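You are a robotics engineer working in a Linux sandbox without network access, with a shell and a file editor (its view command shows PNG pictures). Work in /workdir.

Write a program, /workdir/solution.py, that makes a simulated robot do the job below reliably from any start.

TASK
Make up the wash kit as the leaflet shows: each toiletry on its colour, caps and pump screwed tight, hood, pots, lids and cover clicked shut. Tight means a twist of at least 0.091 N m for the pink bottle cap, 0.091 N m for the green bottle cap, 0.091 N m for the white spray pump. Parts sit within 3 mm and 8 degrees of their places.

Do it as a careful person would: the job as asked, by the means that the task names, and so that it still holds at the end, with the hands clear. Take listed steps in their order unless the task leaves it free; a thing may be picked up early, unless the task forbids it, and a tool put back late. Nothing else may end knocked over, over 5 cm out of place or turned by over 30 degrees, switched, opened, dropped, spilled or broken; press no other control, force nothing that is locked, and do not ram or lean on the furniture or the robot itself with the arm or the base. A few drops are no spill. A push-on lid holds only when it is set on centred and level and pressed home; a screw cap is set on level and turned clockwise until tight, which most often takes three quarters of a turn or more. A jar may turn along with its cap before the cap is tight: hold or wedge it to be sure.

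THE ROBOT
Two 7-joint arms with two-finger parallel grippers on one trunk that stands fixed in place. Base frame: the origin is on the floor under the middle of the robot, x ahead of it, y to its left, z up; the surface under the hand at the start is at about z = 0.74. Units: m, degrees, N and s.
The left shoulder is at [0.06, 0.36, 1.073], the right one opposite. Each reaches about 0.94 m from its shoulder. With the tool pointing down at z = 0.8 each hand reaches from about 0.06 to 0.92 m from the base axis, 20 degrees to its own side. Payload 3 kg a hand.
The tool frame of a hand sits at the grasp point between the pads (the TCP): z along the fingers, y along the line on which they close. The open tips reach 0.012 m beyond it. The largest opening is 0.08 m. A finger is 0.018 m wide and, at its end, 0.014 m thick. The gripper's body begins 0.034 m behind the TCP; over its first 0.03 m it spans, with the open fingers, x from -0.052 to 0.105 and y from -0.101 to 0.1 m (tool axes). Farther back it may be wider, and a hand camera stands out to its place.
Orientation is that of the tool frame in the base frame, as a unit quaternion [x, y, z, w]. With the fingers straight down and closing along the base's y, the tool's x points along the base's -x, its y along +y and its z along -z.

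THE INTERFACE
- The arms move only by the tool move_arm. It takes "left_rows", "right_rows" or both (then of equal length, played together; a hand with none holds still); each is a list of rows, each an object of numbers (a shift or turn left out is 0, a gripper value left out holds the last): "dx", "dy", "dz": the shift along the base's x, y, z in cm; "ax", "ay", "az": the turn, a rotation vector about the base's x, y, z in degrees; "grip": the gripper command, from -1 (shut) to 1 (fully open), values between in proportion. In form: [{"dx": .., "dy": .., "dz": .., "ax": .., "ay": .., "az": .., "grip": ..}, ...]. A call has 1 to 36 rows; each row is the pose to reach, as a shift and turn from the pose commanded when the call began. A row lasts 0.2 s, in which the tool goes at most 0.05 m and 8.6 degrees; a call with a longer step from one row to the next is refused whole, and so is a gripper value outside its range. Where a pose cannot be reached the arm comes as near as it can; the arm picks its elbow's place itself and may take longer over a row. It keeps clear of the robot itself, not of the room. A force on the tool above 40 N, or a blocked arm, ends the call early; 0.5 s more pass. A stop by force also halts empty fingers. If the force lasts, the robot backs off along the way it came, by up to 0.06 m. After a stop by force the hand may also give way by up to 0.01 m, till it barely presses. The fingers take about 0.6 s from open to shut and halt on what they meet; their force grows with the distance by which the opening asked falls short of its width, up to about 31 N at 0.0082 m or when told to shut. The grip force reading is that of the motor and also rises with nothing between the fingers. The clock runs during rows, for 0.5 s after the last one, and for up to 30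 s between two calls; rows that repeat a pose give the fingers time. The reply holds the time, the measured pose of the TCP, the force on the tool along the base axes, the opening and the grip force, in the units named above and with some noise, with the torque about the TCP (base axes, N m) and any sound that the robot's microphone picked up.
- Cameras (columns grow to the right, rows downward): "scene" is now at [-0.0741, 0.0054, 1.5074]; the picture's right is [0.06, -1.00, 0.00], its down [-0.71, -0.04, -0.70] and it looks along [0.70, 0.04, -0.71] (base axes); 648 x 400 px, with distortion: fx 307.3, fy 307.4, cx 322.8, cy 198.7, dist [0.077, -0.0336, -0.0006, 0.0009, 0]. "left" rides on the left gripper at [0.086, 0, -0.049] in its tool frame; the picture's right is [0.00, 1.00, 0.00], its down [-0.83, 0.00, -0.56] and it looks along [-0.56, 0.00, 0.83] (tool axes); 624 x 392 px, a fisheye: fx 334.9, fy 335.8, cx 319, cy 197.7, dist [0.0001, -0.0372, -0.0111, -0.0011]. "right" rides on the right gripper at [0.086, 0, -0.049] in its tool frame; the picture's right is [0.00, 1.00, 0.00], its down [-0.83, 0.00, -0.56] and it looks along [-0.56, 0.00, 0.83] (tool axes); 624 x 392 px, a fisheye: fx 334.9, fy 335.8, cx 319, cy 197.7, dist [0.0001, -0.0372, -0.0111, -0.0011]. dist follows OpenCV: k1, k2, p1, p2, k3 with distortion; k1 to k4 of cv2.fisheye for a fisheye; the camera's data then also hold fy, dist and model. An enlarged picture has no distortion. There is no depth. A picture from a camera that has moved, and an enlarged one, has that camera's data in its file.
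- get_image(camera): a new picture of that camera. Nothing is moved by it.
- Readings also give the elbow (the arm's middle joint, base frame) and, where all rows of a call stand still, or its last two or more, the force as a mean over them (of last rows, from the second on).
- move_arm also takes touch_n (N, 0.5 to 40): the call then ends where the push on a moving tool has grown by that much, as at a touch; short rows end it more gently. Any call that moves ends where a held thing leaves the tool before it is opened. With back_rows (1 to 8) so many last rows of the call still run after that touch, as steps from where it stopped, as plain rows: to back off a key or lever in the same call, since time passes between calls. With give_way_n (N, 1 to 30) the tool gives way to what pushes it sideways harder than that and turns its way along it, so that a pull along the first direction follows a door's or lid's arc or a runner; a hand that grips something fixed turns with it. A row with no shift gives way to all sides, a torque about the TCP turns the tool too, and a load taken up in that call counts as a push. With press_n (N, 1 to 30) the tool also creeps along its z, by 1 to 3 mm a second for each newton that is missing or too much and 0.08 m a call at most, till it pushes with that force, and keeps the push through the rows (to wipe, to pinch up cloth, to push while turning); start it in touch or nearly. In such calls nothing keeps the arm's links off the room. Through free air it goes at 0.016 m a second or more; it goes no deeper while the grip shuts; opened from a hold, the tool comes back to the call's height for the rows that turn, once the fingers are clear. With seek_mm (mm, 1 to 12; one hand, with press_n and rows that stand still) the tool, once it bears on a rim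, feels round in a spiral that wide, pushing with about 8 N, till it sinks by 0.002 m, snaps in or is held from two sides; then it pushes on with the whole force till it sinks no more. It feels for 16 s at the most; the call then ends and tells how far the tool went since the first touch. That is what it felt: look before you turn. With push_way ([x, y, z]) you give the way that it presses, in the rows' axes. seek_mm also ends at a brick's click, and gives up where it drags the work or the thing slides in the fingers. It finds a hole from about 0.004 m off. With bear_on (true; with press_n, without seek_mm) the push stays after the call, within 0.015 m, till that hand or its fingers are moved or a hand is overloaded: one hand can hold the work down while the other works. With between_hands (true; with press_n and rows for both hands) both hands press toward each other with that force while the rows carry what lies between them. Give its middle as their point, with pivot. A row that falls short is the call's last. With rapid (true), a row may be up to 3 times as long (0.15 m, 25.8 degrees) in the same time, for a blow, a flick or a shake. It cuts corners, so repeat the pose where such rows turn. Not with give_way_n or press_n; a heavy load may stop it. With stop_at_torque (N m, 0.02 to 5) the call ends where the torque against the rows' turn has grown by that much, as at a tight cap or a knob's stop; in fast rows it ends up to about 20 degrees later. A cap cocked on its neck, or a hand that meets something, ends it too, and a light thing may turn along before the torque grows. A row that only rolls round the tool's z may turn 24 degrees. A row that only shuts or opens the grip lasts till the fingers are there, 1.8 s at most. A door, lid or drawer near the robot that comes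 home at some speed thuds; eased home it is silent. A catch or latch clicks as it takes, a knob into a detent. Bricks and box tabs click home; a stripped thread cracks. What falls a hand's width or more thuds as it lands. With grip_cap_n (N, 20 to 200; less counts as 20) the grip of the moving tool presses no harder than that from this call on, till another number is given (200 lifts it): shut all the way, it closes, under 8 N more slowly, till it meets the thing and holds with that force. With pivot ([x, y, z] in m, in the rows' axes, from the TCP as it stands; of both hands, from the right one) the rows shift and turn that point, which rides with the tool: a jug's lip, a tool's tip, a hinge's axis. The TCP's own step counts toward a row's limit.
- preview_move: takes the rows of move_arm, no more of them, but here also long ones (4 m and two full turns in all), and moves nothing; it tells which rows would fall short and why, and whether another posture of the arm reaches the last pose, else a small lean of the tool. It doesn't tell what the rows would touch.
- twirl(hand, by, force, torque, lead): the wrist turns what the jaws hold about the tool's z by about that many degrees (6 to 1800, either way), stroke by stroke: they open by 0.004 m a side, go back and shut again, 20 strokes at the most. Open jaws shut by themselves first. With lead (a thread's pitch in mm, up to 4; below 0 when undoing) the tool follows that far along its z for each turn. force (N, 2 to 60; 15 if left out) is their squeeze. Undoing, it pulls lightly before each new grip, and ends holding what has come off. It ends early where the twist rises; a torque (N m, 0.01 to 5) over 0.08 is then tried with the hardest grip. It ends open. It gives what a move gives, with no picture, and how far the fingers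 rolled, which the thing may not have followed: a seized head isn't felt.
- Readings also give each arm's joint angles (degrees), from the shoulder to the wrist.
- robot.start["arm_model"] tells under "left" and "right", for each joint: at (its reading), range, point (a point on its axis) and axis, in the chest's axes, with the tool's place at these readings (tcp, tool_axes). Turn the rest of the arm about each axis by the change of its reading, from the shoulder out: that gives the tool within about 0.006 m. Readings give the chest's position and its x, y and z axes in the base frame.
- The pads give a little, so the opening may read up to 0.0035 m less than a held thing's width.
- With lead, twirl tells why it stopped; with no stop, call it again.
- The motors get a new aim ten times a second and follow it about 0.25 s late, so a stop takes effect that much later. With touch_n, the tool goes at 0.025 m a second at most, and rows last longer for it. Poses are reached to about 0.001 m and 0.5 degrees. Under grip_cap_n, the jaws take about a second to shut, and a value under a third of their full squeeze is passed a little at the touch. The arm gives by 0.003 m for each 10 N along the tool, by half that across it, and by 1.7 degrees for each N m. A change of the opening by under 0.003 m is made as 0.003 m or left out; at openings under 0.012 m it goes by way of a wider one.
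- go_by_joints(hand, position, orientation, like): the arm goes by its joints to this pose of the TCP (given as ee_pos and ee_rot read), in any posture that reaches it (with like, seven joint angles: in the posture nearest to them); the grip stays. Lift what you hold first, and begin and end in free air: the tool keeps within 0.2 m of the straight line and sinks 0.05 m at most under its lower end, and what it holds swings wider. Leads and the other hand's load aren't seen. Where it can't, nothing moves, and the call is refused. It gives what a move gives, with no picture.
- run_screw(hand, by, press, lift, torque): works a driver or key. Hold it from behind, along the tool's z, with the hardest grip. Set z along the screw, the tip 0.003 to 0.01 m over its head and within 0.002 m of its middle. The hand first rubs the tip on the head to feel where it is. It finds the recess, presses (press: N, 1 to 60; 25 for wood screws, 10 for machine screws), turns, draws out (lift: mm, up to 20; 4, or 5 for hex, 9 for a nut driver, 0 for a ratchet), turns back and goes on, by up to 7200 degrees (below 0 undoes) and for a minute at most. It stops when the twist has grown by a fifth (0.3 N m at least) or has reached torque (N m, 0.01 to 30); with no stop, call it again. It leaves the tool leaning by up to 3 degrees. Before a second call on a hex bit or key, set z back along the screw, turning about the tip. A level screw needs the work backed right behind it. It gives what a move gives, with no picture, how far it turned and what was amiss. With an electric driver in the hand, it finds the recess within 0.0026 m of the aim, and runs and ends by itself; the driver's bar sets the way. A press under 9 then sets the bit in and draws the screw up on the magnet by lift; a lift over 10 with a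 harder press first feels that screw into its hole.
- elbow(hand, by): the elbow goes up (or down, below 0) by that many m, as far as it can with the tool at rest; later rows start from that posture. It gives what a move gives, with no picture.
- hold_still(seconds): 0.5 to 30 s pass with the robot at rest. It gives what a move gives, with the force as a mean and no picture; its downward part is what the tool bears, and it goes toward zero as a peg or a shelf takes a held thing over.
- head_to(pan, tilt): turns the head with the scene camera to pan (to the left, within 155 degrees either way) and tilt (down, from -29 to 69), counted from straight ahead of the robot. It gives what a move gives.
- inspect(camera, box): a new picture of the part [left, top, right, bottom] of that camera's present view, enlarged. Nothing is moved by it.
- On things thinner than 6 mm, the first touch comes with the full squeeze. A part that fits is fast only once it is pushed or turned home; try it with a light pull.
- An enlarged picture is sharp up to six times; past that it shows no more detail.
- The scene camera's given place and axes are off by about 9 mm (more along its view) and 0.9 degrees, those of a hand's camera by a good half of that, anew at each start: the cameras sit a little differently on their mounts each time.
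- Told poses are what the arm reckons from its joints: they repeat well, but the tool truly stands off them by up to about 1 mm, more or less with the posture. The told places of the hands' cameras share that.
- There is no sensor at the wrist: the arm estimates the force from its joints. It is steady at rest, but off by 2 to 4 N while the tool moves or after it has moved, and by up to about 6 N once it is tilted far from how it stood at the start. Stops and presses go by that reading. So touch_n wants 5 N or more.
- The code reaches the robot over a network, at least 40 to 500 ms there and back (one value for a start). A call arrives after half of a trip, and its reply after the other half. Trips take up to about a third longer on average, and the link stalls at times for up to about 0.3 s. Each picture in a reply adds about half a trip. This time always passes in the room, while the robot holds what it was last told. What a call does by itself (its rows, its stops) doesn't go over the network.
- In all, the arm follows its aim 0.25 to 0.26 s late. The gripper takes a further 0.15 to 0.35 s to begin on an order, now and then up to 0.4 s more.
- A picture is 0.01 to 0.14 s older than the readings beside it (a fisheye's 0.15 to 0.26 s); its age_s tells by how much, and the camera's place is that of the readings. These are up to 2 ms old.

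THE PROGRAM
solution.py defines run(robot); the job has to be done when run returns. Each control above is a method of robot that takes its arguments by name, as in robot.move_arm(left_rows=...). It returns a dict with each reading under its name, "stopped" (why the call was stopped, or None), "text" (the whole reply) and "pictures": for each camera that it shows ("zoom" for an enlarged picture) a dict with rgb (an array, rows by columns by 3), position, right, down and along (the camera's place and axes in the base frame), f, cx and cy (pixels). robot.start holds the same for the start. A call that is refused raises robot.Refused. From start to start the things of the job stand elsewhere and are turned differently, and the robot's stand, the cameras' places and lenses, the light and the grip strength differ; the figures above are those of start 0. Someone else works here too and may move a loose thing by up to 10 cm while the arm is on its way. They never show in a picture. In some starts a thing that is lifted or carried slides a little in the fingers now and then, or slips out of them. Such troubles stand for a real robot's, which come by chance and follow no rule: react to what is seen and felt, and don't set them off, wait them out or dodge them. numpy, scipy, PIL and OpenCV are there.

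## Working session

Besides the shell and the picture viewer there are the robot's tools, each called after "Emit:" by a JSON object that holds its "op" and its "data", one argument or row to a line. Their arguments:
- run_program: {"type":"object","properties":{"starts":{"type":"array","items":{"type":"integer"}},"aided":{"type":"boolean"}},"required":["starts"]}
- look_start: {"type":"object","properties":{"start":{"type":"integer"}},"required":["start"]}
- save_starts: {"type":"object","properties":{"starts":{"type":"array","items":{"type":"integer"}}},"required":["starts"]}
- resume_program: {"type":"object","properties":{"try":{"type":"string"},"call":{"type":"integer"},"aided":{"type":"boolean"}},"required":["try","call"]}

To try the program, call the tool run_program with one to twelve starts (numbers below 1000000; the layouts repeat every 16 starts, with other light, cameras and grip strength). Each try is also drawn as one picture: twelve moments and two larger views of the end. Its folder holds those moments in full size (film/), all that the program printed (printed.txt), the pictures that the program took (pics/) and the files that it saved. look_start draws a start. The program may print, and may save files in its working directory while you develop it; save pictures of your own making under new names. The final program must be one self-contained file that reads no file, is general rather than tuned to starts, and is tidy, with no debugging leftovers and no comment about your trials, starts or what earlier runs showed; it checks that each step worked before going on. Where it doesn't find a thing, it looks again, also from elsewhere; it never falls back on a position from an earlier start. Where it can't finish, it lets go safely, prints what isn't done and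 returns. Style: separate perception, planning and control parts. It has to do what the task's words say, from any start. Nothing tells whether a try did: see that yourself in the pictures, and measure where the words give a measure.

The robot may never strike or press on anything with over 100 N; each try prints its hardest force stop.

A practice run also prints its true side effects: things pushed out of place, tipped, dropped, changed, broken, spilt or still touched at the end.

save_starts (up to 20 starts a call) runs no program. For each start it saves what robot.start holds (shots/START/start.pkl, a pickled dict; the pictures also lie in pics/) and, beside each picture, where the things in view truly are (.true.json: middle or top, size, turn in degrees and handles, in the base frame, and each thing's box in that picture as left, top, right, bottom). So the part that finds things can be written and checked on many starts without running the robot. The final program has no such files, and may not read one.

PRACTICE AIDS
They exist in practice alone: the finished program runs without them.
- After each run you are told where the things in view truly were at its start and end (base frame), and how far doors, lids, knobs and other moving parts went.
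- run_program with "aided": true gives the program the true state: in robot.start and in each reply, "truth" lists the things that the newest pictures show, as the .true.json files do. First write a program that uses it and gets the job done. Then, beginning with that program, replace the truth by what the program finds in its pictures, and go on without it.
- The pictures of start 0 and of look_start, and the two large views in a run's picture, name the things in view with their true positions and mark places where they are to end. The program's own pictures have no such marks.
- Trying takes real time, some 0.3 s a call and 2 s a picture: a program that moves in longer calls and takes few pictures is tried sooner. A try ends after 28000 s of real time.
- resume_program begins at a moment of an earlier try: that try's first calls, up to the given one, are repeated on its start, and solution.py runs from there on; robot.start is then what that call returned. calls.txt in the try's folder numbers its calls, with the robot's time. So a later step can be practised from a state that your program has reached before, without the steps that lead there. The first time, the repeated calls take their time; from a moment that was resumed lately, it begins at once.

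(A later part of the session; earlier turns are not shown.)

```bash
cd /workdir && sed -n 330,600p src/4_control.py; cat src/5_job.py
```

```text
        for swing in (0, 60, -60):
            view = self.view_of(arm, [name], swing, 15)
            clutter = np.vstack([self.world.cloud("cover", *self.world.stack(name)), arm.in_view()])
            sighting = Sighting(raised(self.world.seat(name), 5), 0)
            for span in (7, 3):
                sighting = fit_shape(view, SHAPES[name], sighting.pose, (5, 5, 5, 3, 3, 8), span, clutter)
            note("  lies", name, sighting.support, inverse(self.world.seat(name)) @ sighting.pose, tilt_of(sighting.pose), view=view, sighting=sighting)
            if sighting.support > SURE:
                return sighting.pose
        raise Missing(name)

    def read_label(self, arm, name, view):
        """Finds which way a bottle faces, from more sides if need be."""
        for swing in (-100, 100, 180, None):
            pose = self.world.poses[name]
            yaw = label_yaw(view, pose, np.vstack([self.world.cloud(*self.world.stack(name)), arm.in_view()]))
            note("  label", name, yaw, name=name, pose=None if yaw is None else upright(*pose[:3, 3], yaw))
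            if yaw is not None:
                return self.world.put(name, upright(*pose[:3, 3], yaw))
            if swing is not None:
                view = self.view_of(arm, [name], swing)

    def glance(self, arm, name, about=None):
        """Makes sure, from where the hand is, that a thing has not been moved."""
        points = apply(self.world.poses[name], SHAPES[name].corners) if about is None else rectangle(about[2], 45, 45, about)
        sighting = self.sight(arm, arm.look(surroundings(points, 10)), name, 0.7, 3)
        if sighting.edges and sighting.support < (0.3 if arm.grasp else SURE):
            raise Missing(name)

    def watch_hold(self, arm):
        """Looks at what the hand holds: how it sits when it has just been taken, and later whether it has slid."""
        grasp, shape = arm.grasp, SHAPES[arm.grasp.name]
        view = arm.look(surroundings(apply(arm.pose @ grasp.taken, shape.corners), 10))
        tool = view.told @ inverse(arm.camera.told_mount)
        fingers, pads = apply(tool, finger_points(max(arm.width, 12))), upright(*apply(tool, (0, 0, TIP / 2)), angles_of(tool)[0])
        if grasp.first_look is None:
            clutter = np.vstack([fingers, self.world.cloud(grasp.name, "cover")])
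            sighting = fit_shape(view, shape, tool @ grasp.taken, GRIPPED, 3, clutter, pads)
            note("  in hand", grasp.name, sighting.support, *change_in_hand(shape, grasp.taken, inverse(tool) @ sighting.pose), view=view, sighting=sighting)
            if sighting.support > SURE:
                grasp.taken = grasp.pose = inverse(tool) @ sighting.pose
                arm.centres.append(apply(grasp.taken, shape.middle)[1])
            grasp.first_look = inverse(tool) @ fit_shape(view, shape, tool @ grasp.taken, SLIDING, 2, fingers, pads).pose
            note(arm=arm, held=grasp.name, first=True)
            return
        still, slid = (fit_shape(view, shape, tool @ grasp.first_look, sigma, span, fingers, pads) for sigma, span in ((STILL, 0.5), (SLIDING, 7)))
        shift, tip = change_in_hand(shape, grasp.first_look, inverse(tool) @ slid.pose)
        note(arm=arm, held=grasp.name)
        note("  carried", grasp.name, still.support, slid.support, shift, tip, view=view, sighting=slid)
        if slid.support > max(0.45, still.support + 0.15) and np.linalg.norm(shift) > 1.5 and shape not in DIVIDERS:
            note("  SLID")
            grasp.pose = inverse(tool) @ slid.pose @ inverse(grasp.first_look) @ grasp.taken


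def change_in_hand(shape, before, after):
    """How far the middle of a thing has shifted, and how it has turned."""
    return apply(after, shape.middle) - apply(before, shape.middle), turn_between(before, after)


STROKE, SCREW_TWIST, ASKEW = 240, 0.2, 3.0
PUSHES = (8, 14, 19, 23, 27, 30)
NUDGES = ((0, 0), (0, 0), (1.2, 0), (-1.2, 0), (0, 1.2), (0, -1.2))


class Handler:
    """Takes, carries, fits and fastens things."""

    def __init__(self, crew, lookout):
        self.crew, self.lookout, self.world = crew, lookout, crew.world

    def transfers(self, arm, name, goal, holds, symmetry, along=(), most=1):
        obstacles = self.crew.obstacles(arm, *self.world.stack(name), *along)
        return plan_transfers(arm.reach, obstacles, self.world.poses[name], goal, symmetry, holds, most)

    def choose(self, arm, name, goal, holds, symmetry, along=()):
        """The best transfer that the arm itself agrees to."""
        ways = self.transfers(arm, name, goal, holds, symmetry, along, 10)
        for cost, way in ways:
            take, put = (pose @ upright(yaw=spin) @ way.grasp for pose, spin in zip((self.world.poses[name], goal), way.spins))
            if arm.can_reach([raised(take, 100), take, raised(take, 100), raised(put, 100), put]):
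                note("  plan", name, arm.side, cost, "take", angles_of(take), "put", angles_of(put), "at", way.grasp[:3, 3], "drop", way.hold.drop)
                return way
        gaps = {part: offset(self.world.poses[part], self.world.poses[name]) for part in self.world.loose() if part != name}
        near = [] if ways else sorted((part for part in gaps if gaps[part] < 170), key=gaps.get)
        in_the_way = [part for part in near if self.transfers(arm, name, goal, holds, symmetry, [*along, part])]
        raise Blocked(name, next(iter(in_the_way + [name] * (name in self.world.loose()) + near), None))

    def take(self, arm, name, way):
        """Closes the fingers on a thing, and notes how it sits in them."""
        def source():
            return self.world.poses[name] @ upright(yaw=way.spins[0])

        hold, grasp = way.hold, way.grasp @ upright(y=-arm.centre)
        self.crew.travel(arm, raised(source() @ grasp, 25), hold.width + hold.play)
        self.lookout.glance(arm, name)
        tool = source() @ grasp
        arm.move(raised(tool, 12), speed=100)
        if arm.feel(tool, speed=25, force=8) and arm.feel(tool, force=8):
            note("  met", (arm.pose - tool)[:3, 3], arm=arm)
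            raise Trouble(f"the fingers met something beside the {name}")
        error = apply(inverse(tool), arm.pose[:3, 3])
        arm.grip(hold.width - hold.squeeze)
        note("  took", name, "error", error, arm.squeeze, arm=arm)
        if not hold.width - 3.5 < arm.width < hold.width + 2.5 or arm.squeeze < 4:
            arm.grip(hold.width + hold.play)
            raise Trouble(f"the fingers did not close on the {name}")
        in_hand = upright(-error[0], 0, -error[2]) @ inverse(grasp)
        arm.grasp = Grasp(name, hold, source(), arm.width, in_hand, in_hand)

    def let_go(self, arm):
        hold, arm.grasp = arm.grasp.hold, None
        arm.grip(max(hold.width + hold.release, arm.width + 4))

    def drag(self, arm, name, goal, holds, along=()):
        """Slides a thing over the table."""
        self.take(arm, name, self.choose(arm, name, goal, holds, 360, along))
        tool = goal @ inverse(arm.grasp.pose)
        arm.move(raised(tool, arm.aim[2, 3] - tool[2, 3]), speed=50)
        self.let_go(arm)

    def shift(self, arm, name, step, spin):
        """Lifts a packed stack by one of its parts, just off the floor, and sets it down moved and turned by so much."""
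        def goal():
            return upright(*step) @ self.world.poses[name] @ upright(yaw=spin)

        holds = [replace(hold, turns=hold.turns if SHAPES[name].period else ANY_TURN) for hold in HOLDS[SHAPES[name]]]
        self.take(arm, name, self.choose(arm, name, goal(), holds, 360))
        tool = goal() @ inverse(arm.grasp.pose)
        arm.move(raised(arm.aim, 2), raised(tool, 2), speed=60)
        arm.settle(raised(tool, 2), 0.45, 0)
        arm.feel(raised(tool, -0.5))
        note("  shifted", (arm.pose - tool)[:3, 3], arm=arm)
        self.world.put(name, goal())
        self.let_go(arm)

    def carry(self, arm, goal, entry):
        """Brings what has just been taken over a pose."""
        self.lookout.watch_hold(arm)
        self.crew.travel(arm, raised(goal, entry + 20) @ inverse(arm.grasp.pose))
        self.lookout.watch_hold(arm)

    def lower(self, arm, goal, entry, rest=0.0, drop=0.0):
        """Lowers what is held to a pose. Where it lands on an edge, it tries again a little to each side."""
        arm.clicked = False
        for nudge in NUDGES:
            aimed = upright(*nudge) @ goal
            tool = aimed @ inverse(arm.grasp.pose)
            path = [pose @ inverse(arm.grasp.pose) for pose in way_in(SHAPES[arm.grasp.name], aimed, entry)]
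            arm.move(path[0], speed=80)
            arm.settle(path[0])
            note("  over", (arm.pose - path[0])[:3, 3], turn_between(path[0], arm.pose))
            arm.feel(*path[1:], raised(tool, drop or -3))
            note("  lowered", (arm.pose - tool)[:3, 3], turn_between(tool, arm.pose), arm=arm)
            if arm.pose[2, 3] - tool[2, 3] > max(rest, drop) + 1.5:
                arm.feel(raised(tool, drop)) if drop else arm.bear([tool] * 6, 9)
                note("  urged", (arm.pose - tool)[:3, 3], arm=arm)
            if arm.pose[2, 3] - tool[2, 3] < max(rest, drop) + 2:
                return tool
            arm.move(raised(arm.pose, 4), speed=40)
        raise Trouble(f"the {arm.grasp.name} does not go in")

    def push(self, arm, tool, forces):
        """Pushes down ever harder, until something clicks."""
        for force in forces:
            if not arm.clicked:
                arm.bear([tool] * 6, force)
                note("  pressed", force, (arm.pose - tool)[:3, 3], arm=arm)
        arm.ease(tool)

    def rub(self, arm, start, end, radius):
        """Draws a lid that lies askew along under a light push, and then round in a spiral, so that it drops into place."""
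        arm.bear([start] * 2 + arm.reach.between(start, end, np.linspace(0, 1, 8)), 5)
        if arm.pose[2, 3] - end[2, 3] > 1:
            circles = [radius * min(1, 3 * s, 6 - 6 * s) * turn("z", 900 * s)[:2, 0] for s in np.linspace(0, 1, 34)]
            arm.bear([upright(*shift) @ end for shift in circles] + [end] * 2, 5)
        note("  rubbed", (arm.pose - end)[:3, 3], arm=arm)

    def press_home(self, arm, name, lying, opening):
        """Presses on the top of a part with the fingertips. Tells whether it clicked."""
        seat, top = self.world.seat(name), upright(z=SHAPES[name].height)
        askew = wrap(yaw_of(lying) - yaw_of(seat), SHAPES[name].period) if SHAPES[name].period else 0
        start = upright(*(lying @ top)[:3, 3], yaw_of(seat) + askew)
        for tool in plan_push(arm.reach, self.crew.obstacles(arm, *self.world.stack(name)), (seat @ top)[:3, 3], opening):
            if arm.can_reach([raised(tool, 60), tool]):
                note("  push", angles_of(tool))
                home = tool @ upright(y=-arm.centre)
                tool = start @ inverse(seat @ top) @ home
                self.crew.travel(arm, raised(tool, 18), opening)
                arm.feel(raised(tool, home[2, 3] - tool[2, 3] - 2))
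                note("  touched", (arm.pose - home)[:3, 3], arm=arm)
                for radius in (0, 2.5, 4):
                    if radius:
                        self.rub(arm, tool, home, radius)
                        tool = home
                    if arm.pose[2, 3] - home[2, 3] < ASKEW:
                        self.push(arm, tool, PUSHES)
                    if arm.clicked or arm.pose[2, 3] - home[2, 3] < 0.5:
                        return arm.clicked
                arm.ease(tool)
                raise Trouble(f"the {name} does not click shut")
        raise Trouble(f"there is no way to press the {name}")

    def screw(self, arm, goal):
        """Turns what is held clockwise under a push that keeps the bottle still, until the twist rises twice running."""
        height = inverse(arm.grasp.taken)[2, 3]
        axis = apply(arm.grasp.taken, (0, 0, height))

        def tool(heading):
            return make_pose(goal[:3, 3] + (0, 0, height), attitude(heading)) @ upright(*-axis)

        middle = arm.reach.bearing(goal[:3, 3]) - 45 * arm.reach.sign
        heading, turned, stops = arm.reach.unwound(arm.pose)[0], 0, 0
        straight = arm.grasp.pose is arm.grasp.taken
        while stops < (2 if turned > 620 else 4) and turned < 1200:
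            if heading < middle - STROKE / 2 + 30 or not straight:
                arm.ease(tool(heading) if straight else arm.pose)
                arm.grip(arm.grasp.hold.width + 9)
                level = raised(tool(heading), max(0, 5.5 - turned / 130))
                arm.move(level)
                heading, straight = middle + STROKE / 2, True
                arm.move(raised(tool(heading), level[2, 3] - tool(heading)[2, 3]))
                arm.grip(0)
            push = 20 if turned < 900 else 30
            arm.bear([tool(heading)] * 4, push)
            arm.bear([tool(h) for h in np.arange(heading - 7, middle - STROKE / 2, -7)], push, stop_at_torque=SCREW_TWIST)
            advance = heading - arm.reach.unwound(arm.pose)[0]
            stops = bool(arm.stopped) * (1 + stops * (advance < 25))
            heading, turned = heading - advance, turned + advance
            note("  turned", turned, stops, (arm.pose - tool(heading))[:3, 3], arm=arm)
        above = arm.pose[2, 3] - tool(heading)[2, 3]
        arm.ease(tool(heading))
        if above > 2.5:
            raise Trouble(f"the {arm.grasp.name} does not screw down")

    def put_back(self, arm):
        """Returns what the hand holds to where it was taken from."""
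        tool = arm.grasp.source @ inverse(arm.grasp.pose)
        if offset(arm.pose, tool) > 8:
            over = raised(tool, 70 if SHAPES[arm.grasp.name] is PUMP else 22)
            self.crew.travel(arm, over)
            arm.settle(over)
        arm.feel(raised(tool, -2), speed=20)
        self.let_go(arm)


# ======================================================================================
# The job
# ======================================================================================

class Job:
    def __init__(self, robot):
        self.world = World()
        self.crew = Crew(robot, self.world)
        self.lookout = Lookout(self.crew)
        self.handler = Handler(self.crew, self.lookout)
        self.rack_home, self.unclicked, self.done, self.amiss = None, set(), [], {}

    def persist(self, action, *arguments, attempts=5):
        """Does something; after trouble it frees the hand, finds what has gone astray, and tries again."""
        for tries_left in range(attempts)[::-1]:
            try:
                return action(*arguments)
            except Trouble as trouble:
                note("TROUBLE", trouble, arm=self.crew.busy)
                if not tries_left:
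                    raise
                self.recover(trouble)

    def recover(self, trouble):
        world, arm, name = self.world, self.crew.busy, getattr(trouble, "name", None)
        if arm.grasp and isinstance(trouble, Missing) and name == arm.grasp.name:
            fallen = righted(arm.pose @ arm.grasp.pose)
            self.handler.let_go(arm)
            if world.is_packed(name):
                return
            world.put(name, fallen)
        elif arm.grasp:
            self.handler.put_back(arm)
        if isinstance(trouble, Missing):
            self.lookout.search("case" if name in self.done else name)
        elif isinstance(trouble, Blocked) and trouble.remedy:
            self.persist(self.set_aside, trouble.remedy, [footprint(SHAPES[name], world.poses[name]) + 40], attempts=2)

    def set_aside(self, name, keep_free=()):
        """Moves a loose part to a free spot in easy reach."""
        world, shape = self.world, SHAPES[name]
        arm = self.crew.arm_for(world.poses[name][1, 3])
        self.lookout.measure(arm, name)
        goal = free_spots(arm.reach, shape, world.poses[name], [*world.footprints(name).values(), *keep_free])[0]
        holds = [replace(hold, drop=0, pitches=LEANS) for hold in HOLDS[shape][:1]]
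        way = self.handler.choose(arm, name, goal, holds, shape.symmetry)
        self.handler.take(arm, name, way)
        goal = goal @ upright(yaw=way.spins[1])
        self.handler.carry(arm, goal, 0)
        self.handler.lower(arm, goal, 0)
        self.handler.let_go(arm)
        world.put(name, goal)

    def arrange(self):
        """Brings the case, and the long divider on its rack, within easy reach."""
        world, left = self.world, self.crew.left
        self.rack_home = world.poses["rack"]
        drawn = rack_goal(left.reach, self.rack_home)
        prints = world.footprints("case")
        loose = {name: prints[name] for name in world.loose()}
        fixed = [prints["cover"], prints["stand"], prints["rack"]]
        goal = case_goal([arm.reach for arm in self.crew.arms], world.poses["case"], fixed, loose.values(), footprint(RACK, drawn))
        sweeps = [footprint(CASE, world.poses["case"], goal), footprint(RACK, self.rack_home, drawn)]
        note("arrange: case", world.poses["case"], "->", goal, "rack pull", offset(drawn, self.rack_home))
        for name, print_ in loose.items():
            if min(floor_gap(print_, sweep) for sweep in sweeps) < 8:
                self.persist(self.set_aside, name, sweeps)
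        if goal is not world.poses["case"]:
            self.persist(self.move_case, goal)
        self.persist(self.move_rack, drawn)

    def move_case(self, goal):
        arm = self.crew.use(self.crew.left)
        self.lookout.measure(arm, "case")
        self.handler.drag(arm, "case", goal, WALL_HOLDS)
        self.world.put("case", goal)

    def move_rack(self, goal):
        """Draws the rack along by the divider that is nearest."""
        world = self.world
        if offset(goal, world.poses["rack"]) > 1:
            arm = self.crew.use(self.crew.left)
            nearest = min(world.riders("rack"), key=lambda name: apply(inverse(goal), world.poses[name][:3, 3])[1])
            self.lookout.measure(arm, nearest)
            end = goal @ inverse(world.poses["rack"]) @ world.poses[nearest]
            self.handler.drag(arm, nearest, end, RACK_HOLDS, world.riders("rack"))
            world.put("rack", goal)

    def pick_arm(self, name):
        """The arm that takes a part to its seat most easily."""
        def effort(arm):
            ways = self.handler.transfers(arm, name, self.world.seat(name), HOLDS[SHAPES[name]], SHAPES[name].symmetry)
            return ways[0][0] + (arm is not self.crew.busy) if ways else 1000 - arm.reach.sign * self.world.poses[name][1, 3]

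        return self.crew.use(min(self.crew.arms, key=effort))

    def mount(self, name):
        """Takes a part to its seat and fastens it there."""
        world, handler, fitting, shape = self.world, self.handler, FITTINGS[name], SHAPES[name]
        arm, mark = self.pick_arm(name), fitting.mark or fitting.base
        self.lookout.measure(arm, mark)
        view = self.lookout.measure(arm, name)
        if "bottle" in name:
            self.lookout.read_label(arm, name, view)
        way = handler.choose(arm, name, world.seat(name), HOLDS[shape], shape.symmetry)
        handler.take(arm, name, way)
        handler.carry(arm, world.seat(name) @ upright(yaw=way.spins[1]), fitting.entry)
        self.lookout.glance(arm, mark, world.seat(name)[:3, 3] if mark == "case" else None)
        goal = world.seat(name) @ upright(yaw=way.spins[1])
        try:
            tool = handler.lower(arm, goal, fitting.entry, fitting.rest, way.hold.drop)
        except Missing:
            if not way.hold.drop:
                raise
        if fitting.fastening == "screw":
            handler.screw(arm, goal)
        elif fitting.fastening and not way.hold.drop:
            handler.push(arm, tool, PUSHES if fitting.fastening == "click" else PUSHES[:1])
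        handler.let_go(arm)
        world.poses[name], world.bases[name] = world.seat(name), fitting.base
        if fitting.fastening in ("click", "press") and not arm.clicked:
            self.unclicked.add(name)

    def click_shut(self, name):
        arm = self.crew.busy
        self.lookout.measure(arm, FITTINGS[name].mark or name)
        lying = self.lookout.lie_of(arm, name) if FITTINGS[name].mark else self.world.seat(name)
        self.amiss[name] = not self.handler.press_home(arm, name, lying, 22 * (name == "purple pot"))
        self.unclicked.remove(name)

    def true_up(self, name):
        """Looks whether a part is on its place, and moves it there with its stack if it is not."""
        world, arm, handle = self.world, self.crew.busy, FITTINGS[name].handle
        foot = world.foot(name)
        for tries_left in range(3)[::-1]:
            view = self.lookout.measure(arm, name, "case")
            if "bottle" in foot and handle:
                self.lookout.read_label(arm, foot, view)
            pose, symmetry = world.poses[foot], SHAPES[foot].symmetry
            wanted = world.seat(foot) @ (ROOM_FOR_SOAP_LID if name == "purple pot" else np.eye(4))
            askew = wrap(yaw_of(pose) - yaw_of(wanted), symmetry) if symmetry else 0.0
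            note("  CHECK", name, (inverse(wanted) @ pose)[:2, 3], askew)
            self.amiss[foot] = name != "purple pot" and (offset(pose, wanted) > 3 or abs(askew) > 8)
            if not (handle and tries_left) or offset(pose, wanted) < (0.8 if name == "purple pot" else 1.3) and abs(askew) < 3.5:
                break
            self.handler.shift(arm, handle, (wanted - pose)[:2, 3], -askew)

    def pack(self, name):
        if not self.world.is_packed(name):
            self.mount(name)
        if name in self.unclicked:
            self.click_shut(name)
        self.true_up(name)
        self.done.append(name)

    def steps(self):
        """The leaflet's order. The rack goes back once the long divider is off it; all is looked over before the cover goes on."""
        packing = [(self.persist, self.pack, name) for name in FITTINGS]
        review = [(self.persist, self.true_up, name) for name in ("pink cap", "green cap", "hood", "tube")]
        rack_back = (lambda: self.persist(self.move_rack, self.rack_home),)
        return [(self.lookout.survey,), (self.arrange,), *packing[:2], rack_back, *packing[2:-1], *review, packing[-1]]

    def withdraw(self):
        """Frees the hand that worked last, and takes it clear."""
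        arm = self.crew.busy
        if arm.grasp:
            self.handler.put_back(arm)
        arm.move(raised(arm.aim, 60), speed=100)
        self.crew.park(arm)


def run(robot):
    job = Job(robot)
    for steps in (job.steps(), [(job.withdraw,)]):
        try:
            for step, *arguments in steps:
                step(*arguments)
        except (Trouble, robot.Refused) as trouble:
            print(f"Stopped: {trouble}.")
    left = [name for name in FITTINGS if name not in job.done or job.amiss.get(name)]
    print(f"Not done: {', '.join(left)}." if left else "The wash kit is made up.")
```

```bash
cd /workdir && cat dev/devrun.py dev/ck.py dev/lg.sh mk.sh dev/p.py
```

```text
# ---- development only
import pickle, time, traceback, os, io
np.set_printoptions(precision=2, suppress=True, linewidth=220)
TRUE = {"case": "grey wash case", "long divider": "long divider", "first short divider": "short divider", "second short divider": "short divider",
        "pink bottle": "pink travel bottle", "green bottle": "green travel bottle", "blue bottle": "blue spray bottle", "first nozzle": "white bottle nozzle",
        "second nozzle": "white bottle nozzle", "pump": "white spray pump", "pink cap": "pink bottle cap", "green cap": "green bottle cap", "hood": "blue spray hood",
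        "orange pot": "orange cream pot", "soap holder": "yellow soap holder", "tube": "small black tube", "soap": "small soap cake", "purple pot": "purple cream pot"}
class Counting:
    def __init__(self, robot, n): self.r, self.n, self.start, self.Refused, self.truth, self.t, self.all = robot, n, robot.start, robot.Refused, [], 0, {}
    def __getattr__(self, name):
        f = getattr(self.r, name)
        def call(**kw):
            self.n += 1
            r = f(**kw)
            self.t = r.get('time_s', self.t)
            if r.get('truth'):
                self.truth = r['truth']
                for t in self.truth:
                    if t['name'] in ('short divider', 'white bottle nozzle'): continue
                    c = 1000 * np.array(t['centre']); old = self.all.get(t['name'])
                    if old is not None and np.linalg.norm(c - old) > 6: log('      true move %s %s -> %s tilt %s yaw %s' % (t['name'], fmt(old), fmt(c), t.get('tilt'), t.get('yaw')))
                    self.all[t['name']] = c
            for l in r['text'].split('\n'):
                if l.startswith('heard'): log('      #%d %s' % (self.n, l))
            if r.get('stopped') and 'as much as was asked' not in r['stopped'] and 'torque grew' not in r['stopped']: log('      stopped #%d %s' % (self.n, r['stopped'][:150]))
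            if name == 'preview_move' and any('fall short' in k for k in r): log('      preview #%d %s' % (self.n, ' '.join(r['text'].split())[:420]))
            return r
        return call
ROBOT = None; LOG = None
def log(line):
    global LOG
    if ROBOT is None: return print(line)
    LOG = LOG or open('log.txt', 'w'); LOG.write(line + '\n'); LOG.flush()
def fmt(v):
    if isinstance(v, np.ndarray) and v.shape == (4, 4): return '(%.1f %.1f %.1f y%.1f)' % (*v[:3, 3], yaw_of(v))
    if isinstance(v, (float, np.floating)): return '%.2f' % v
    if isinstance(v, np.ndarray): return '[' + ' '.join('%.1f' % x for x in v.ravel()) + ']'
    return str(v)
def note(*a, arm=None, view=None, sighting=None, name=None, pose=None, held=None, first=False):
    if held:
        ts = [t for t in ROBOT.truth if t['name'] == TRUE.get(held)] if ROBOT else []
        if ts:
            t = min(ts, key=lambda t: np.linalg.norm(1000 * np.array(t['centre']) - arm.pose[:3, 3]))
            c = apply(inverse(arm.pose), 1000 * np.array(t['centre']))
            if first: arm.grasp.true0 = c
            elif hasattr(arm.grasp, 'true0') and (np.linalg.norm(c - arm.grasp.true0) > 2.2 or t.get('tilt', 0) > 2): log('      TRUE SLIDE %s %s tilt %s' % (held, fmt(c - arm.grasp.true0), t.get('tilt')))
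        return
    line = '#%d ' % (ROBOT.n if ROBOT else 0) + ' '.join(fmt(v) for v in a)
    if arm:
        if 'took' in line or 'pressed 8' in line: line += ' j%s m%s' % (np.rint(arm.reply[arm.side + '_joint angles'][4:]).astype(int), np.rint(arm.reach.posture(arm.pose)).astype(int))
        line += ' | w%.1f f%s %s' % (arm.width, fmt(arm.force), 'touch' if 'as much as was asked' in str(arm.stopped) else 'twist' if 'torque grew' in str(arm.stopped) else '')
    if pose is not None and ROBOT:
        ts = [t for t in ROBOT.truth if t['name'] == TRUE.get(name)]
        if ts:
            t = min(ts, key=lambda t: np.linalg.norm(1000 * np.array(t['centre'][:2]) - pose[:2, 3]))
            line += ' ERR %s %s' % (fmt(pose[:2, 3] - 1000 * np.array(t['centre'][:2])), '%.0f' % wrap(yaw_of(pose) - t['yaw'], SHAPES[name].symmetry) if SHAPES[name].symmetry else '')
    log(line)
    if view is not None and ROBOT:
        im = view.picture['rgb'].copy()
        if sighting is not None and sighting.edges is not None:
            e = sighting.edges; m = abs(e.misfit(view, sighting.pose)) < max(.4, 1.6 / view.scale(sighting.pose[:3, 3]))
            for q, ok, s in zip(view.project(apply(sighting.pose, e.points)), m, e.strength):
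                cv2.circle(im, tuple(np.rint(q).astype(int)), 2, (0, 255, 255) if ok and s > .5 else (255, 0, 0), -1)
        cv2.putText(im, '#%d' % ROBOT.n, (5, 25), 0, .8, (255, 0, 255), 2)
        cv2.imwrite('fit%04d%s.jpg' % (ROBOT.n, 'c' if name == 'case' else ''), im[..., ::-1])
class Saver(pickle.Pickler):
    def persistent_id(self, o):
        if isinstance(o, Counting): return ('robot',)
        if isinstance(o, type) and globals().get(o.__name__) is o and o.__module__ == Job.__module__: return ('class', o.__name__)
        if isinstance(o, np.ndarray) and o.ndim == 3 and o.dtype == np.uint8: return ('picture', o.shape)
class Loader(pickle.Unpickler):
    def persistent_load(self, p):
        return ROBOT if p[0] == 'robot' else globals()[p[1]] if p[0] == 'class' else np.zeros(p[1], np.uint8)
def save(job, k):
    with open('ck%02d.pkl' % k, 'wb') as f: Saver(f).dump((job, k, ROBOT.n))
def run(robot):
    global ROBOT
    ROBOT = Counting(robot, 0)
    if RESUME: job, first, ROBOT.n = Loader(open(RESUME, 'rb')).load()
    else: job, first = Job(ROBOT), 0
    job.__dict__.setdefault('amiss', {})
    for k, (step, *arguments) in enumerate(job.steps()):
        if first <= k <= LAST:
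            t = time.process_time()
            try: step(*arguments)
            except Exception:
                log(traceback.format_exc()); print('FAILED step', k, arguments[-1:], traceback.format_exc().strip().split('\n')[-1][:150]); break
            save(job, k + 1); log('== step %d done; resume ck%02d at call %d; t %.0f cpu %.0f' % (k, k + 1, ROBOT.n, ROBOT.t, time.process_time() - t))
    if 'EXTRA' in globals(): EXTRA(job)
    elif LAST > 30:
        try: job.withdraw(); print("amiss", [n for n in job.amiss if job.amiss[n]], "left", [n for n in FITTINGS if n not in job.done])
        except Exception: log(traceback.format_exc())
import sys, glob, pickle, json
sys.path.insert(0,'/workdir/dev')
src=''.join(open(f).read() for f in sorted(glob.glob('/workdir/src/[0-9]*.py')))+open('/workdir/dev/devrun.py').read()
open('/tmp/sol_dev.py','w').write(src); sys.path.insert(0,'/tmp')
from sol_dev import *
from mont import mont
from PIL import Image
def loadjob(path): return Loader(open(path,'rb')).load()[0]
def load(f):
    f=f.replace('.png','')
    p=json.load(open(f+'.json')); p={k:(np.array(v) if isinstance(v,list) else v) for k,v in p.items()}; p['rgb']=np.array(Image.open(f+'.png').convert('RGB')); return p
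def draw(view,sight,im=None):
    im=view.picture['rgb'].copy() if im is None else im
    if sight is not None and sight.edges is not None:
        e=sight.edges; m=abs(e.misfit(view,sight.pose))<max(.4,1.6/view.scale(sight.pose[:3,3]))
        for q,ok,s in zip(view.project(apply(sight.pose,e.points)),m,e.strength): cv2.circle(im,tuple(np.rint(q).astype(int)),2,(0,255,255) if ok and s>.5 else (255,0,0),-1)
    return im
import re, os
def pic(run, call):
    calls=[int(l.split()[0]) for l in open(run+'/calls.txt') if l.strip().endswith('inspect')]
    fs=sorted(glob.glob(run+'/pics/*_zoom.json'),key=lambda f:int(os.path.basename(f).split('_')[0]))
    return load(fs[calls[len(calls)-len(fs):].index(call)].replace('.json',''))
def saws(run, name):
    out=[]; side='left'
    for l in open(run+'/log.txt'):
        m=re.match(r'#(\d+) +saw (.*?) \((\S+) (\S+) (\S+) y(\S+)\) (\S+)',l)
        if m and name in m[2]: out.append((int(m[1]),m[2],upright(*map(float,m.groups()[2:6])),float(m[7])))
    return out
#!/bin/bash
# lg.sh RUN FROM TO : log lines between calls
awk -v a=$2 -v b=${3:-99999} '{ if ($1 ~ /^#/) n=substr($1,2)+0; if (n>=a && n<=b) print }' runs/$1/log.txt | grep -v "^  File\|^    [a-z~^ ]*[~^]\+$\|^    [a-z]\|^Traceback\|true move.*tilt [012] " | cut -c1-${W:-170}
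#!/bin/bash
# mk.sh LAST [checkpoint] [extra file]
cd /workdir; cat src/[0-9]*.py dev/devrun.py $3 > solution.py
if [ -n "$2" ]; then echo "RESUME='/workdir/$2'" >> solution.py; else echo "RESUME=None" >> solution.py; fi
echo "LAST=$1" >> solution.py; python3 -m py_compile solution.py
import re
def sub(f, a, b, n=1):
    s=open(f).read(); assert s.count(a)>=1, (f,a); assert n==0 or s.count(a)==n, (f,a,s.count(a)); open(f,'w').write(s.replace(a,b))
```

```bash
cd /workdir && for s in 16 17 18 19 22 23 24 25 26 27 28 29; do echo "=== $s"; grep -h "TROUBLE\|SLID\|TRUE SLIDE\|true move\|stopped #" runs/039_start$s/log.txt | grep -v "true move.*tilt [012] " | awk '!seen[substr($0,index($0," "))]++' | head -12 | cut -c1-170; done
```

```text
=== 16
      true move long divider [669.0 -1.0 793.0] -> [669.0 1.0 784.0] tilt 4 yaw -91.0
#633 TROUBLE there is no way to take the soap lid | w48.0 f[-0.6 -0.8 1.0] 
#635 TROUBLE there is no way to take the soap lid | w48.0 f[-0.5 -0.8 1.1] 
#637 TROUBLE there is no way to take the soap lid | w48.0 f[-0.9 -0.5 1.1] 
#639 TROUBLE there is no way to take the soap lid | w48.0 f[-0.9 -0.4 1.2] 
#641 TROUBLE there is no way to take the soap lid | w48.0 f[-1.0 -0.4 1.2] 
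#643 TROUBLE there is no way to take the soap lid | w48.0 f[-1.0 -0.5 1.1] 
#645 TROUBLE there is no way to take the soap lid | w48.0 f[-1.1 -0.4 0.6] 
#649 TROUBLE there is no way to take the soap lid | w48.0 f[-1.1 -0.4 0.7] 
#651 TROUBLE there is no way to take the soap lid | w48.0 f[-0.1 -0.9 0.8] 
#653 TROUBLE there is no way to take the soap lid | w48.0 f[0.2 -1.4 0.6] 
#657 TROUBLE there is no way to take the soap lid | w48.0 f[0.5 -1.3 0.4] 
=== 17
      true move long divider [670.0 -1.0 793.0] -> [670.0 1.0 784.0] tilt 4 yaw -90.0
#689 TROUBLE the soap lid does not go in | w44.3 f[-0.6 2.2 -2.1] 
#738 TROUBLE the soap lid does not go in | w44.3 f[1.0 2.1 -0.7] 
=== 18
      true move long divider [671.0 1.0 793.0] -> [669.0 3.0 784.0] tilt 4 yaw -90.0
      TRUE SLIDE first short divider [-2.0 1.3 0.4] tilt 0
      TRUE SLIDE second short divider [-1.6 1.4 1.0] tilt 0
      true move green bottle cap [700.0 4.0 841.0] -> [700.0 4.0 831.0] tilt 3 yaw -43.0
      TRUE SLIDE soap holder [0.6 0.7 3.7] tilt 1
#486   SLID
      TRUE SLIDE soap [-1.3 2.2 1.4] tilt 2
=== 19
#83 TROUBLE there is no way to take the long divider | w10.4 f[0.0 1.7 -1.0] 
#104 TROUBLE there is no way to take the long divider | w47.9 f[-0.1 0.7 -0.7] 
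#122 TROUBLE there is no way to take the long divider | w27.4 f[0.6 -1.0 -0.1] 
#142 TROUBLE there is no way to take the long divider | w27.4 f[0.6 0.5 0.6] 
#161 TROUBLE there is no way to take the long divider | w27.4 f[-0.1 0.0 -0.3] 
=== 22
      true move long divider [670.0 0.0 793.0] -> [670.0 1.0 784.0] tilt 4 yaw -90.0
#107 TROUBLE the first short divider is not where it was | w11.1 f[-1.3 1.2 1.7] 
#117 TROUBLE the first short divider is not where it was | w11.1 f[1.2 -0.4 1.4] 
#127 TROUBLE the first short divider is not where it was | w11.1 f[-0.5 -0.3 2.1] 
#137 TROUBLE the first short divider is not where it was | w11.1 f[-1.0 1.7 1.9] 
#147 TROUBLE the first short divider is not where it was | w11.1 f[0.0 1.3 0.9] 
=== 23
      true move long divider [670.0 -1.0 794.0] -> [670.0 0.0 785.0] tilt 4 yaw -90.0
      TRUE SLIDE second short divider [0.2 -1.0 2.4] tilt 3
      true move white spray pump [696.0 -290.0 795.0] -> [817.0 -79.0 759.0] tilt 102 yaw -57.0
      stopped #283 stopped in row 8 (right hand): the held thing left the tool; the commanded pose is now the measured one
#283 TROUBLE the pump is not where it was | w17.5 f[0.3 -0.4 -1.7] 
      true move white spray pump [817.0 -79.0 759.0] -> [819.0 -88.0 762.0] tilt 112 yaw 34.0
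#294 TROUBLE the pump is not where it was | w34.7 f[0.4 -1.1 -1.8] 
#306 TROUBLE the pump is not where it was | w34.7 f[0.6 -1.1 -2.4] 
#316 TROUBLE the pump is not where it was | w34.7 f[1.3 -0.7 -2.1] 
#326 TROUBLE the pump is not where it was | w34.7 f[1.3 -1.0 -1.6] 
=== 24
      true move long divider [650.0 0.0 793.0] -> [649.0 2.0 783.0] tilt 4 yaw -83.0
#641 TROUBLE there is no way to take the soap lid | w30.8 f[-0.4 1.1 1.7] 
#643 TROUBLE there is no way to take the soap lid | w30.8 f[0.6 1.1 1.9] 
#645 TROUBLE there is no way to take the soap lid | w30.8 f[0.7 1.2 2.0] 
#647 TROUBLE there is no way to take the soap lid | w30.8 f[0.8 1.4 2.0] 
#649 TROUBLE there is no way to take the soap lid | w30.8 f[0.7 1.3 2.0] 
#651 TROUBLE there is no way to take the soap lid | w30.8 f[0.8 1.3 2.0] 
#655 TROUBLE there is no way to take the soap lid | w30.8 f[0.8 0.9 2.1] 
#657 TROUBLE there is no way to take the soap lid | w30.8 f[0.7 0.9 2.1] 
#667 TROUBLE there is no way to take the soap lid | w30.8 f[0.3 1.1 1.8] 
#669 TROUBLE there is no way to take the soap lid | w30.8 f[-0.8 0.6 0.4] 
#671 TROUBLE there is no way to take the soap lid | w30.8 f[-0.5 2.0 1.4] 
=== 25
      true move long divider [673.0 1.0 793.0] -> [673.0 2.0 784.0] tilt 4 yaw -97.0
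#198 TROUBLE there is no way to take the first nozzle | w0.0 f[-0.3 -0.8 0.6] 
#203 TROUBLE there is no way to take the first nozzle | w0.0 f[-0.1 -1.1 1.2] 
#208 TROUBLE there is no way to take the first nozzle | w0.0 f[0.9 0.0 -0.4] 
#213 TROUBLE there is no way to take the first nozzle | w0.0 f[0.4 -1.5 -0.7] 
#218 TROUBLE there is no way to take the first nozzle | w0.0 f[0.1 1.0 -0.5] 
=== 26
      true move long divider [669.0 2.0 794.0] -> [669.0 3.0 785.0] tilt 4 yaw -83.0
#667 TROUBLE the soap lid does not go in | w45.5 f[-0.5 0.5 0.7] 
#726 TROUBLE the soap lid does not go in | w45.5 f[-1.1 0.5 -0.7] 
=== 27
      stopped #15 stopped in row 9 (left hand): the force on the tool passed its limit at 47 N (the readings are from after the stop); the commanded pose is now the mea
=== 28
      true move long divider [669.0 0.0 794.0] -> [668.0 2.0 785.0] tilt 4 yaw -90.0
#617 TROUBLE there is no way to take the soap lid | w50.2 f[-1.0 0.2 0.7] 
#619 TROUBLE there is no way to take the soap lid | w50.2 f[-0.9 0.2 0.5] 
#621 TROUBLE there is no way to take the soap lid | w50.2 f[-0.5 0.3 0.2] 
#623 TROUBLE there is no way to take the soap lid | w50.2 f[-0.7 0.3 -0.1] 
#625 TROUBLE there is no way to take the soap lid | w50.2 f[-0.9 0.5 0.0] 
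#627 TROUBLE there is no way to take the soap lid | w50.2 f[-0.7 0.3 -0.4] 
#629 TROUBLE there is no way to take the soap lid | w50.2 f[-0.9 0.4 -0.4] 
#631 TROUBLE there is no way to take the soap lid | w50.2 f[-0.7 0.4 -0.4] 
#633 TROUBLE there is no way to take the soap lid | w50.2 f[-0.7 0.2 -0.3] 
#635 TROUBLE there is no way to take the soap lid | w50.2 f[-0.9 0.5 -0.4] 
#637 TROUBLE there is no way to take the soap lid | w50.2 f[-0.8 0.5 -0.3] 
=== 29
#71 TROUBLE there is no way to take the second short divider | w10.4 f[-0.8 -0.6 1.0] 
      true move long divider [670.0 1.0 794.0] -> [670.0 3.0 785.0] tilt 4 yaw -90.0
      TRUE SLIDE first nozzle [0.2 -0.4 -0.8] tilt 5
#254 TROUBLE there is no way to take the second nozzle | w26.8 f[-0.8 0.0 2.3] 
#274 TROUBLE there is no way to take the second nozzle | w34.6 f[-2.0 0.5 0.8] 
#294 TROUBLE there is no way to take the second nozzle | w34.6 f[-1.6 1.4 -0.4] 
#317 TROUBLE there is no way to take the second nozzle | w34.6 f[-3.0 1.9 2.2] 
#336 TROUBLE there is no way to take the second nozzle | w34.6 f[-1.4 1.0 -0.6] 
```

```bash
cd /workdir && W=190 dev/lg.sh 039_start23 255 330; ls runs/039_start23 | head -20; ls runs/039_start23/film
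```

```text
#256   saw second nozzle (716.7 -213.0 747.7 y-105.4) 1.00 moved [-0.4 0.3 0.3] -0.00 ERR [0.7 1.0] 
#259   took second nozzle error [0.6 -0.2 0.2] 27.10 j[-30  42   0] m[593  28  38] | w18.5 f[0.0 -1.3 -0.1] 
#260   in hand second nozzle 0.95 [-0.7 0.1 -0.1] [0.0 -0.5 0.0]
#262   carried second nozzle 0.95 0.95 [-0.0 -0.0 0.0] [0.0 0.1 0.0]
#263   saw green bottle (697.6 -0.4 743.5 y-89.9) 0.85 moved [-0.6 -0.4 0.2] -0.00 ERR [-0.4 0.6] 0
#264   over [0.3 -0.1 0.2] [0.1 -0.3 0.2]
#265   lowered [0.6 0.3 1.4] [0.1 -0.3 0.2] | w18.5 f[0.6 -0.9 0.5] touch
#266   pressed 8 [0.8 0.6 1.0] j[-28  54  13] m[645  44  51] | w18.5 f[0.6 -0.4 7.8] 
#271   saw case (671.7 -0.9 739.4 y-90.1) 1.00 moved [0.0 -0.1 -0.0] -0.15 ERR [-0.3 0.1] -0
#271   saw second nozzle (698.3 -0.8 810.1 y-90.1) 1.00 moved [0.7 -0.2 0.1] -0.00 ERR [0.3 0.2] 
#271   CHECK second nozzle [-0.1 -0.4] -0.00
== step 10 done; resume ck11 at call 271; t 454 cpu 1
#273   saw blue bottle (696.6 -54.0 743.6 y-90.1) 0.96 moved [-0.1 0.1 0.2] -0.00 ERR [-0.4 1.0] -2
#275   saw pump (696.8 -288.5 751.4 y-105.4) 0.98 moved [-0.2 1.1 0.0] -0.00 ERR [0.8 1.5] 
#276   plan pump right 0.06 take [-0.4 -0.0 0.0] put [29.9 -0.0 0.0] at [0.0 0.0 69.0] drop 0.00
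#278   saw pump (697.2 -288.6 751.5 y-105.4) 0.95 moved [0.4 -0.1 0.1] -0.00 ERR [1.2 1.4] 
#281   took pump error [0.0 -0.1 0.4] 30.60 j[-20  40  20] m[555  52  38] | w26.4 f[0.0 0.5 -0.5] 
#282   in hand pump 0.82 [-0.0 -0.1 -0.3] [-0.0 -0.0 0.0]
      true move white spray pump [696.0 -290.0 795.0] -> [817.0 -79.0 759.0] tilt 102 yaw -57.0
      stopped #283 stopped in row 8 (right hand): the held thing left the tool; the commanded pose is now the measured one
#283 TROUBLE the pump is not where it was | w17.5 f[0.3 -0.4 -1.7] 
      true move white spray pump [817.0 -79.0 759.0] -> [819.0 -88.0 762.0] tilt 112 yaw 34.0
#286   search pump
#286   identified pump (781.0 -115.7 751.4 y-105.4) 0.63 ERR [-38.0 -27.7] 
#288   saw blue bottle (697.0 -54.3 743.7 y-90.1) 0.97 moved [0.4 -0.4 0.3] -0.00 ERR [-0.0 0.7] -2
#290   saw pump (790.5 -110.0 751.4 y-105.4) 0.25 moved [9.6 5.7 0.0] -0.00 ERR [-28.5 -22.0] 
#292   saw pump (784.4 -124.3 751.4 y-105.4) 0.11 moved [3.4 -8.6 -0.0] 0.00 ERR [-34.6 -36.3] 
#294   saw pump (781.3 -112.4 751.4 y-105.4) 0.15 moved [0.3 3.3 0.0] -0.00 ERR [-37.7 -24.4] 
#294 TROUBLE the pump is not where it was | w34.7 f[0.4 -1.1 -1.8] 
#296   search pump
#296   identified pump (909.6 -277.7 751.4 y-105.4) 0.00 ERR [90.6 -189.7] 
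#298   search pump
#298   identified pump (934.5 -15.3 751.4 y-105.4) 0.67 ERR [115.5 72.7] 
#300   saw blue bottle (696.9 -54.4 743.7 y-90.1) 0.97 moved [-0.0 -0.1 0.3] -0.00 ERR [-0.1 0.6] -2
#302   saw pump (934.5 -18.9 751.4 y-105.4) 0.29 moved [-0.0 -3.6 -0.0] -0.00 ERR [115.5 69.1] 
#304   saw pump (934.6 -18.7 751.3 y-105.4) 0.31 moved [0.1 -3.4 -0.0] -0.00 ERR [115.6 69.3] 
#306   saw pump (934.6 -18.7 751.3 y-105.4) 0.29 moved [0.1 -3.4 -0.0] -0.00 ERR [115.6 69.3] 
#306 TROUBLE the pump is not where it was | w34.7 f[0.6 -1.1 -2.4] 
#308   search pump
#308   identified pump (894.9 -19.2 751.4 y-105.4) 0.64 ERR [75.9 68.8] 
#310   saw blue bottle (696.8 -54.1 743.7 y-90.1) 0.98 moved [-0.2 0.3 0.3] -0.00 ERR [-0.2 0.9] -2
#312   saw pump (888.4 -26.9 751.3 y-105.4) 0.45 moved [-6.4 -7.7 -0.1] 0.00 ERR [69.4 61.1] 
#314   saw pump (888.7 -26.8 751.3 y-105.4) 0.44 moved [-6.2 -7.6 -0.1] 0.00 ERR [69.7 61.2] 
#316   saw pump (896.4 -26.7 751.3 y-105.4) 0.42 moved [1.6 -7.5 -0.1] -0.00 ERR [77.4 61.3] 
#316 TROUBLE the pump is not where it was | w34.7 f[1.3 -0.7 -2.1] 
#318   search pump
#318   identified pump (886.1 -19.8 751.4 y-105.4) 0.66 ERR [67.1 68.2] 
#320   saw blue bottle (696.9 -53.9 743.7 y-90.1) 0.97 moved [0.1 0.1 0.3] -0.00 ERR [-0.1 1.1] -2
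#322   saw pump (885.9 -27.2 751.3 y-105.4) 0.45 moved [-0.2 -7.4 -0.1] 0.00 ERR [66.9 60.8] 
#324   saw pump (897.0 -10.0 751.4 y-105.4) 0.36 moved [10.8 9.9 -0.0] 0.00 ERR [78.0 78.0] 
#326   saw pump (889.4 -14.3 751.3 y-105.4) 0.41 moved [3.3 5.5 -0.1] -0.00 ERR [70.4 73.7] 
#326 TROUBLE the pump is not where it was | w34.7 f[1.3 -1.0 -1.6] 
<run_path>.Missing: the pump is not where it was

calls.txt
ck01.pkl
ck02.pkl
ck03.pkl
ck04.pkl
ck05.pkl
ck06.pkl
ck07.pkl
ck08.pkl
ck09.pkl
ck10.pkl
ck11.pkl
film
film.png
fit0061.jpg
fit0064.jpg
fit0068.jpg
fit0070.jpg
fit0075c.jpg
fit0078c.jpg
00_0s.png
01_23s.png
02_51s.png
03_75s.png
04_126s.png
05_168s.png
06_202s.png
07_259s.png
08_304s.png
09_374s.png
10_438s.png
11_533s.png
```

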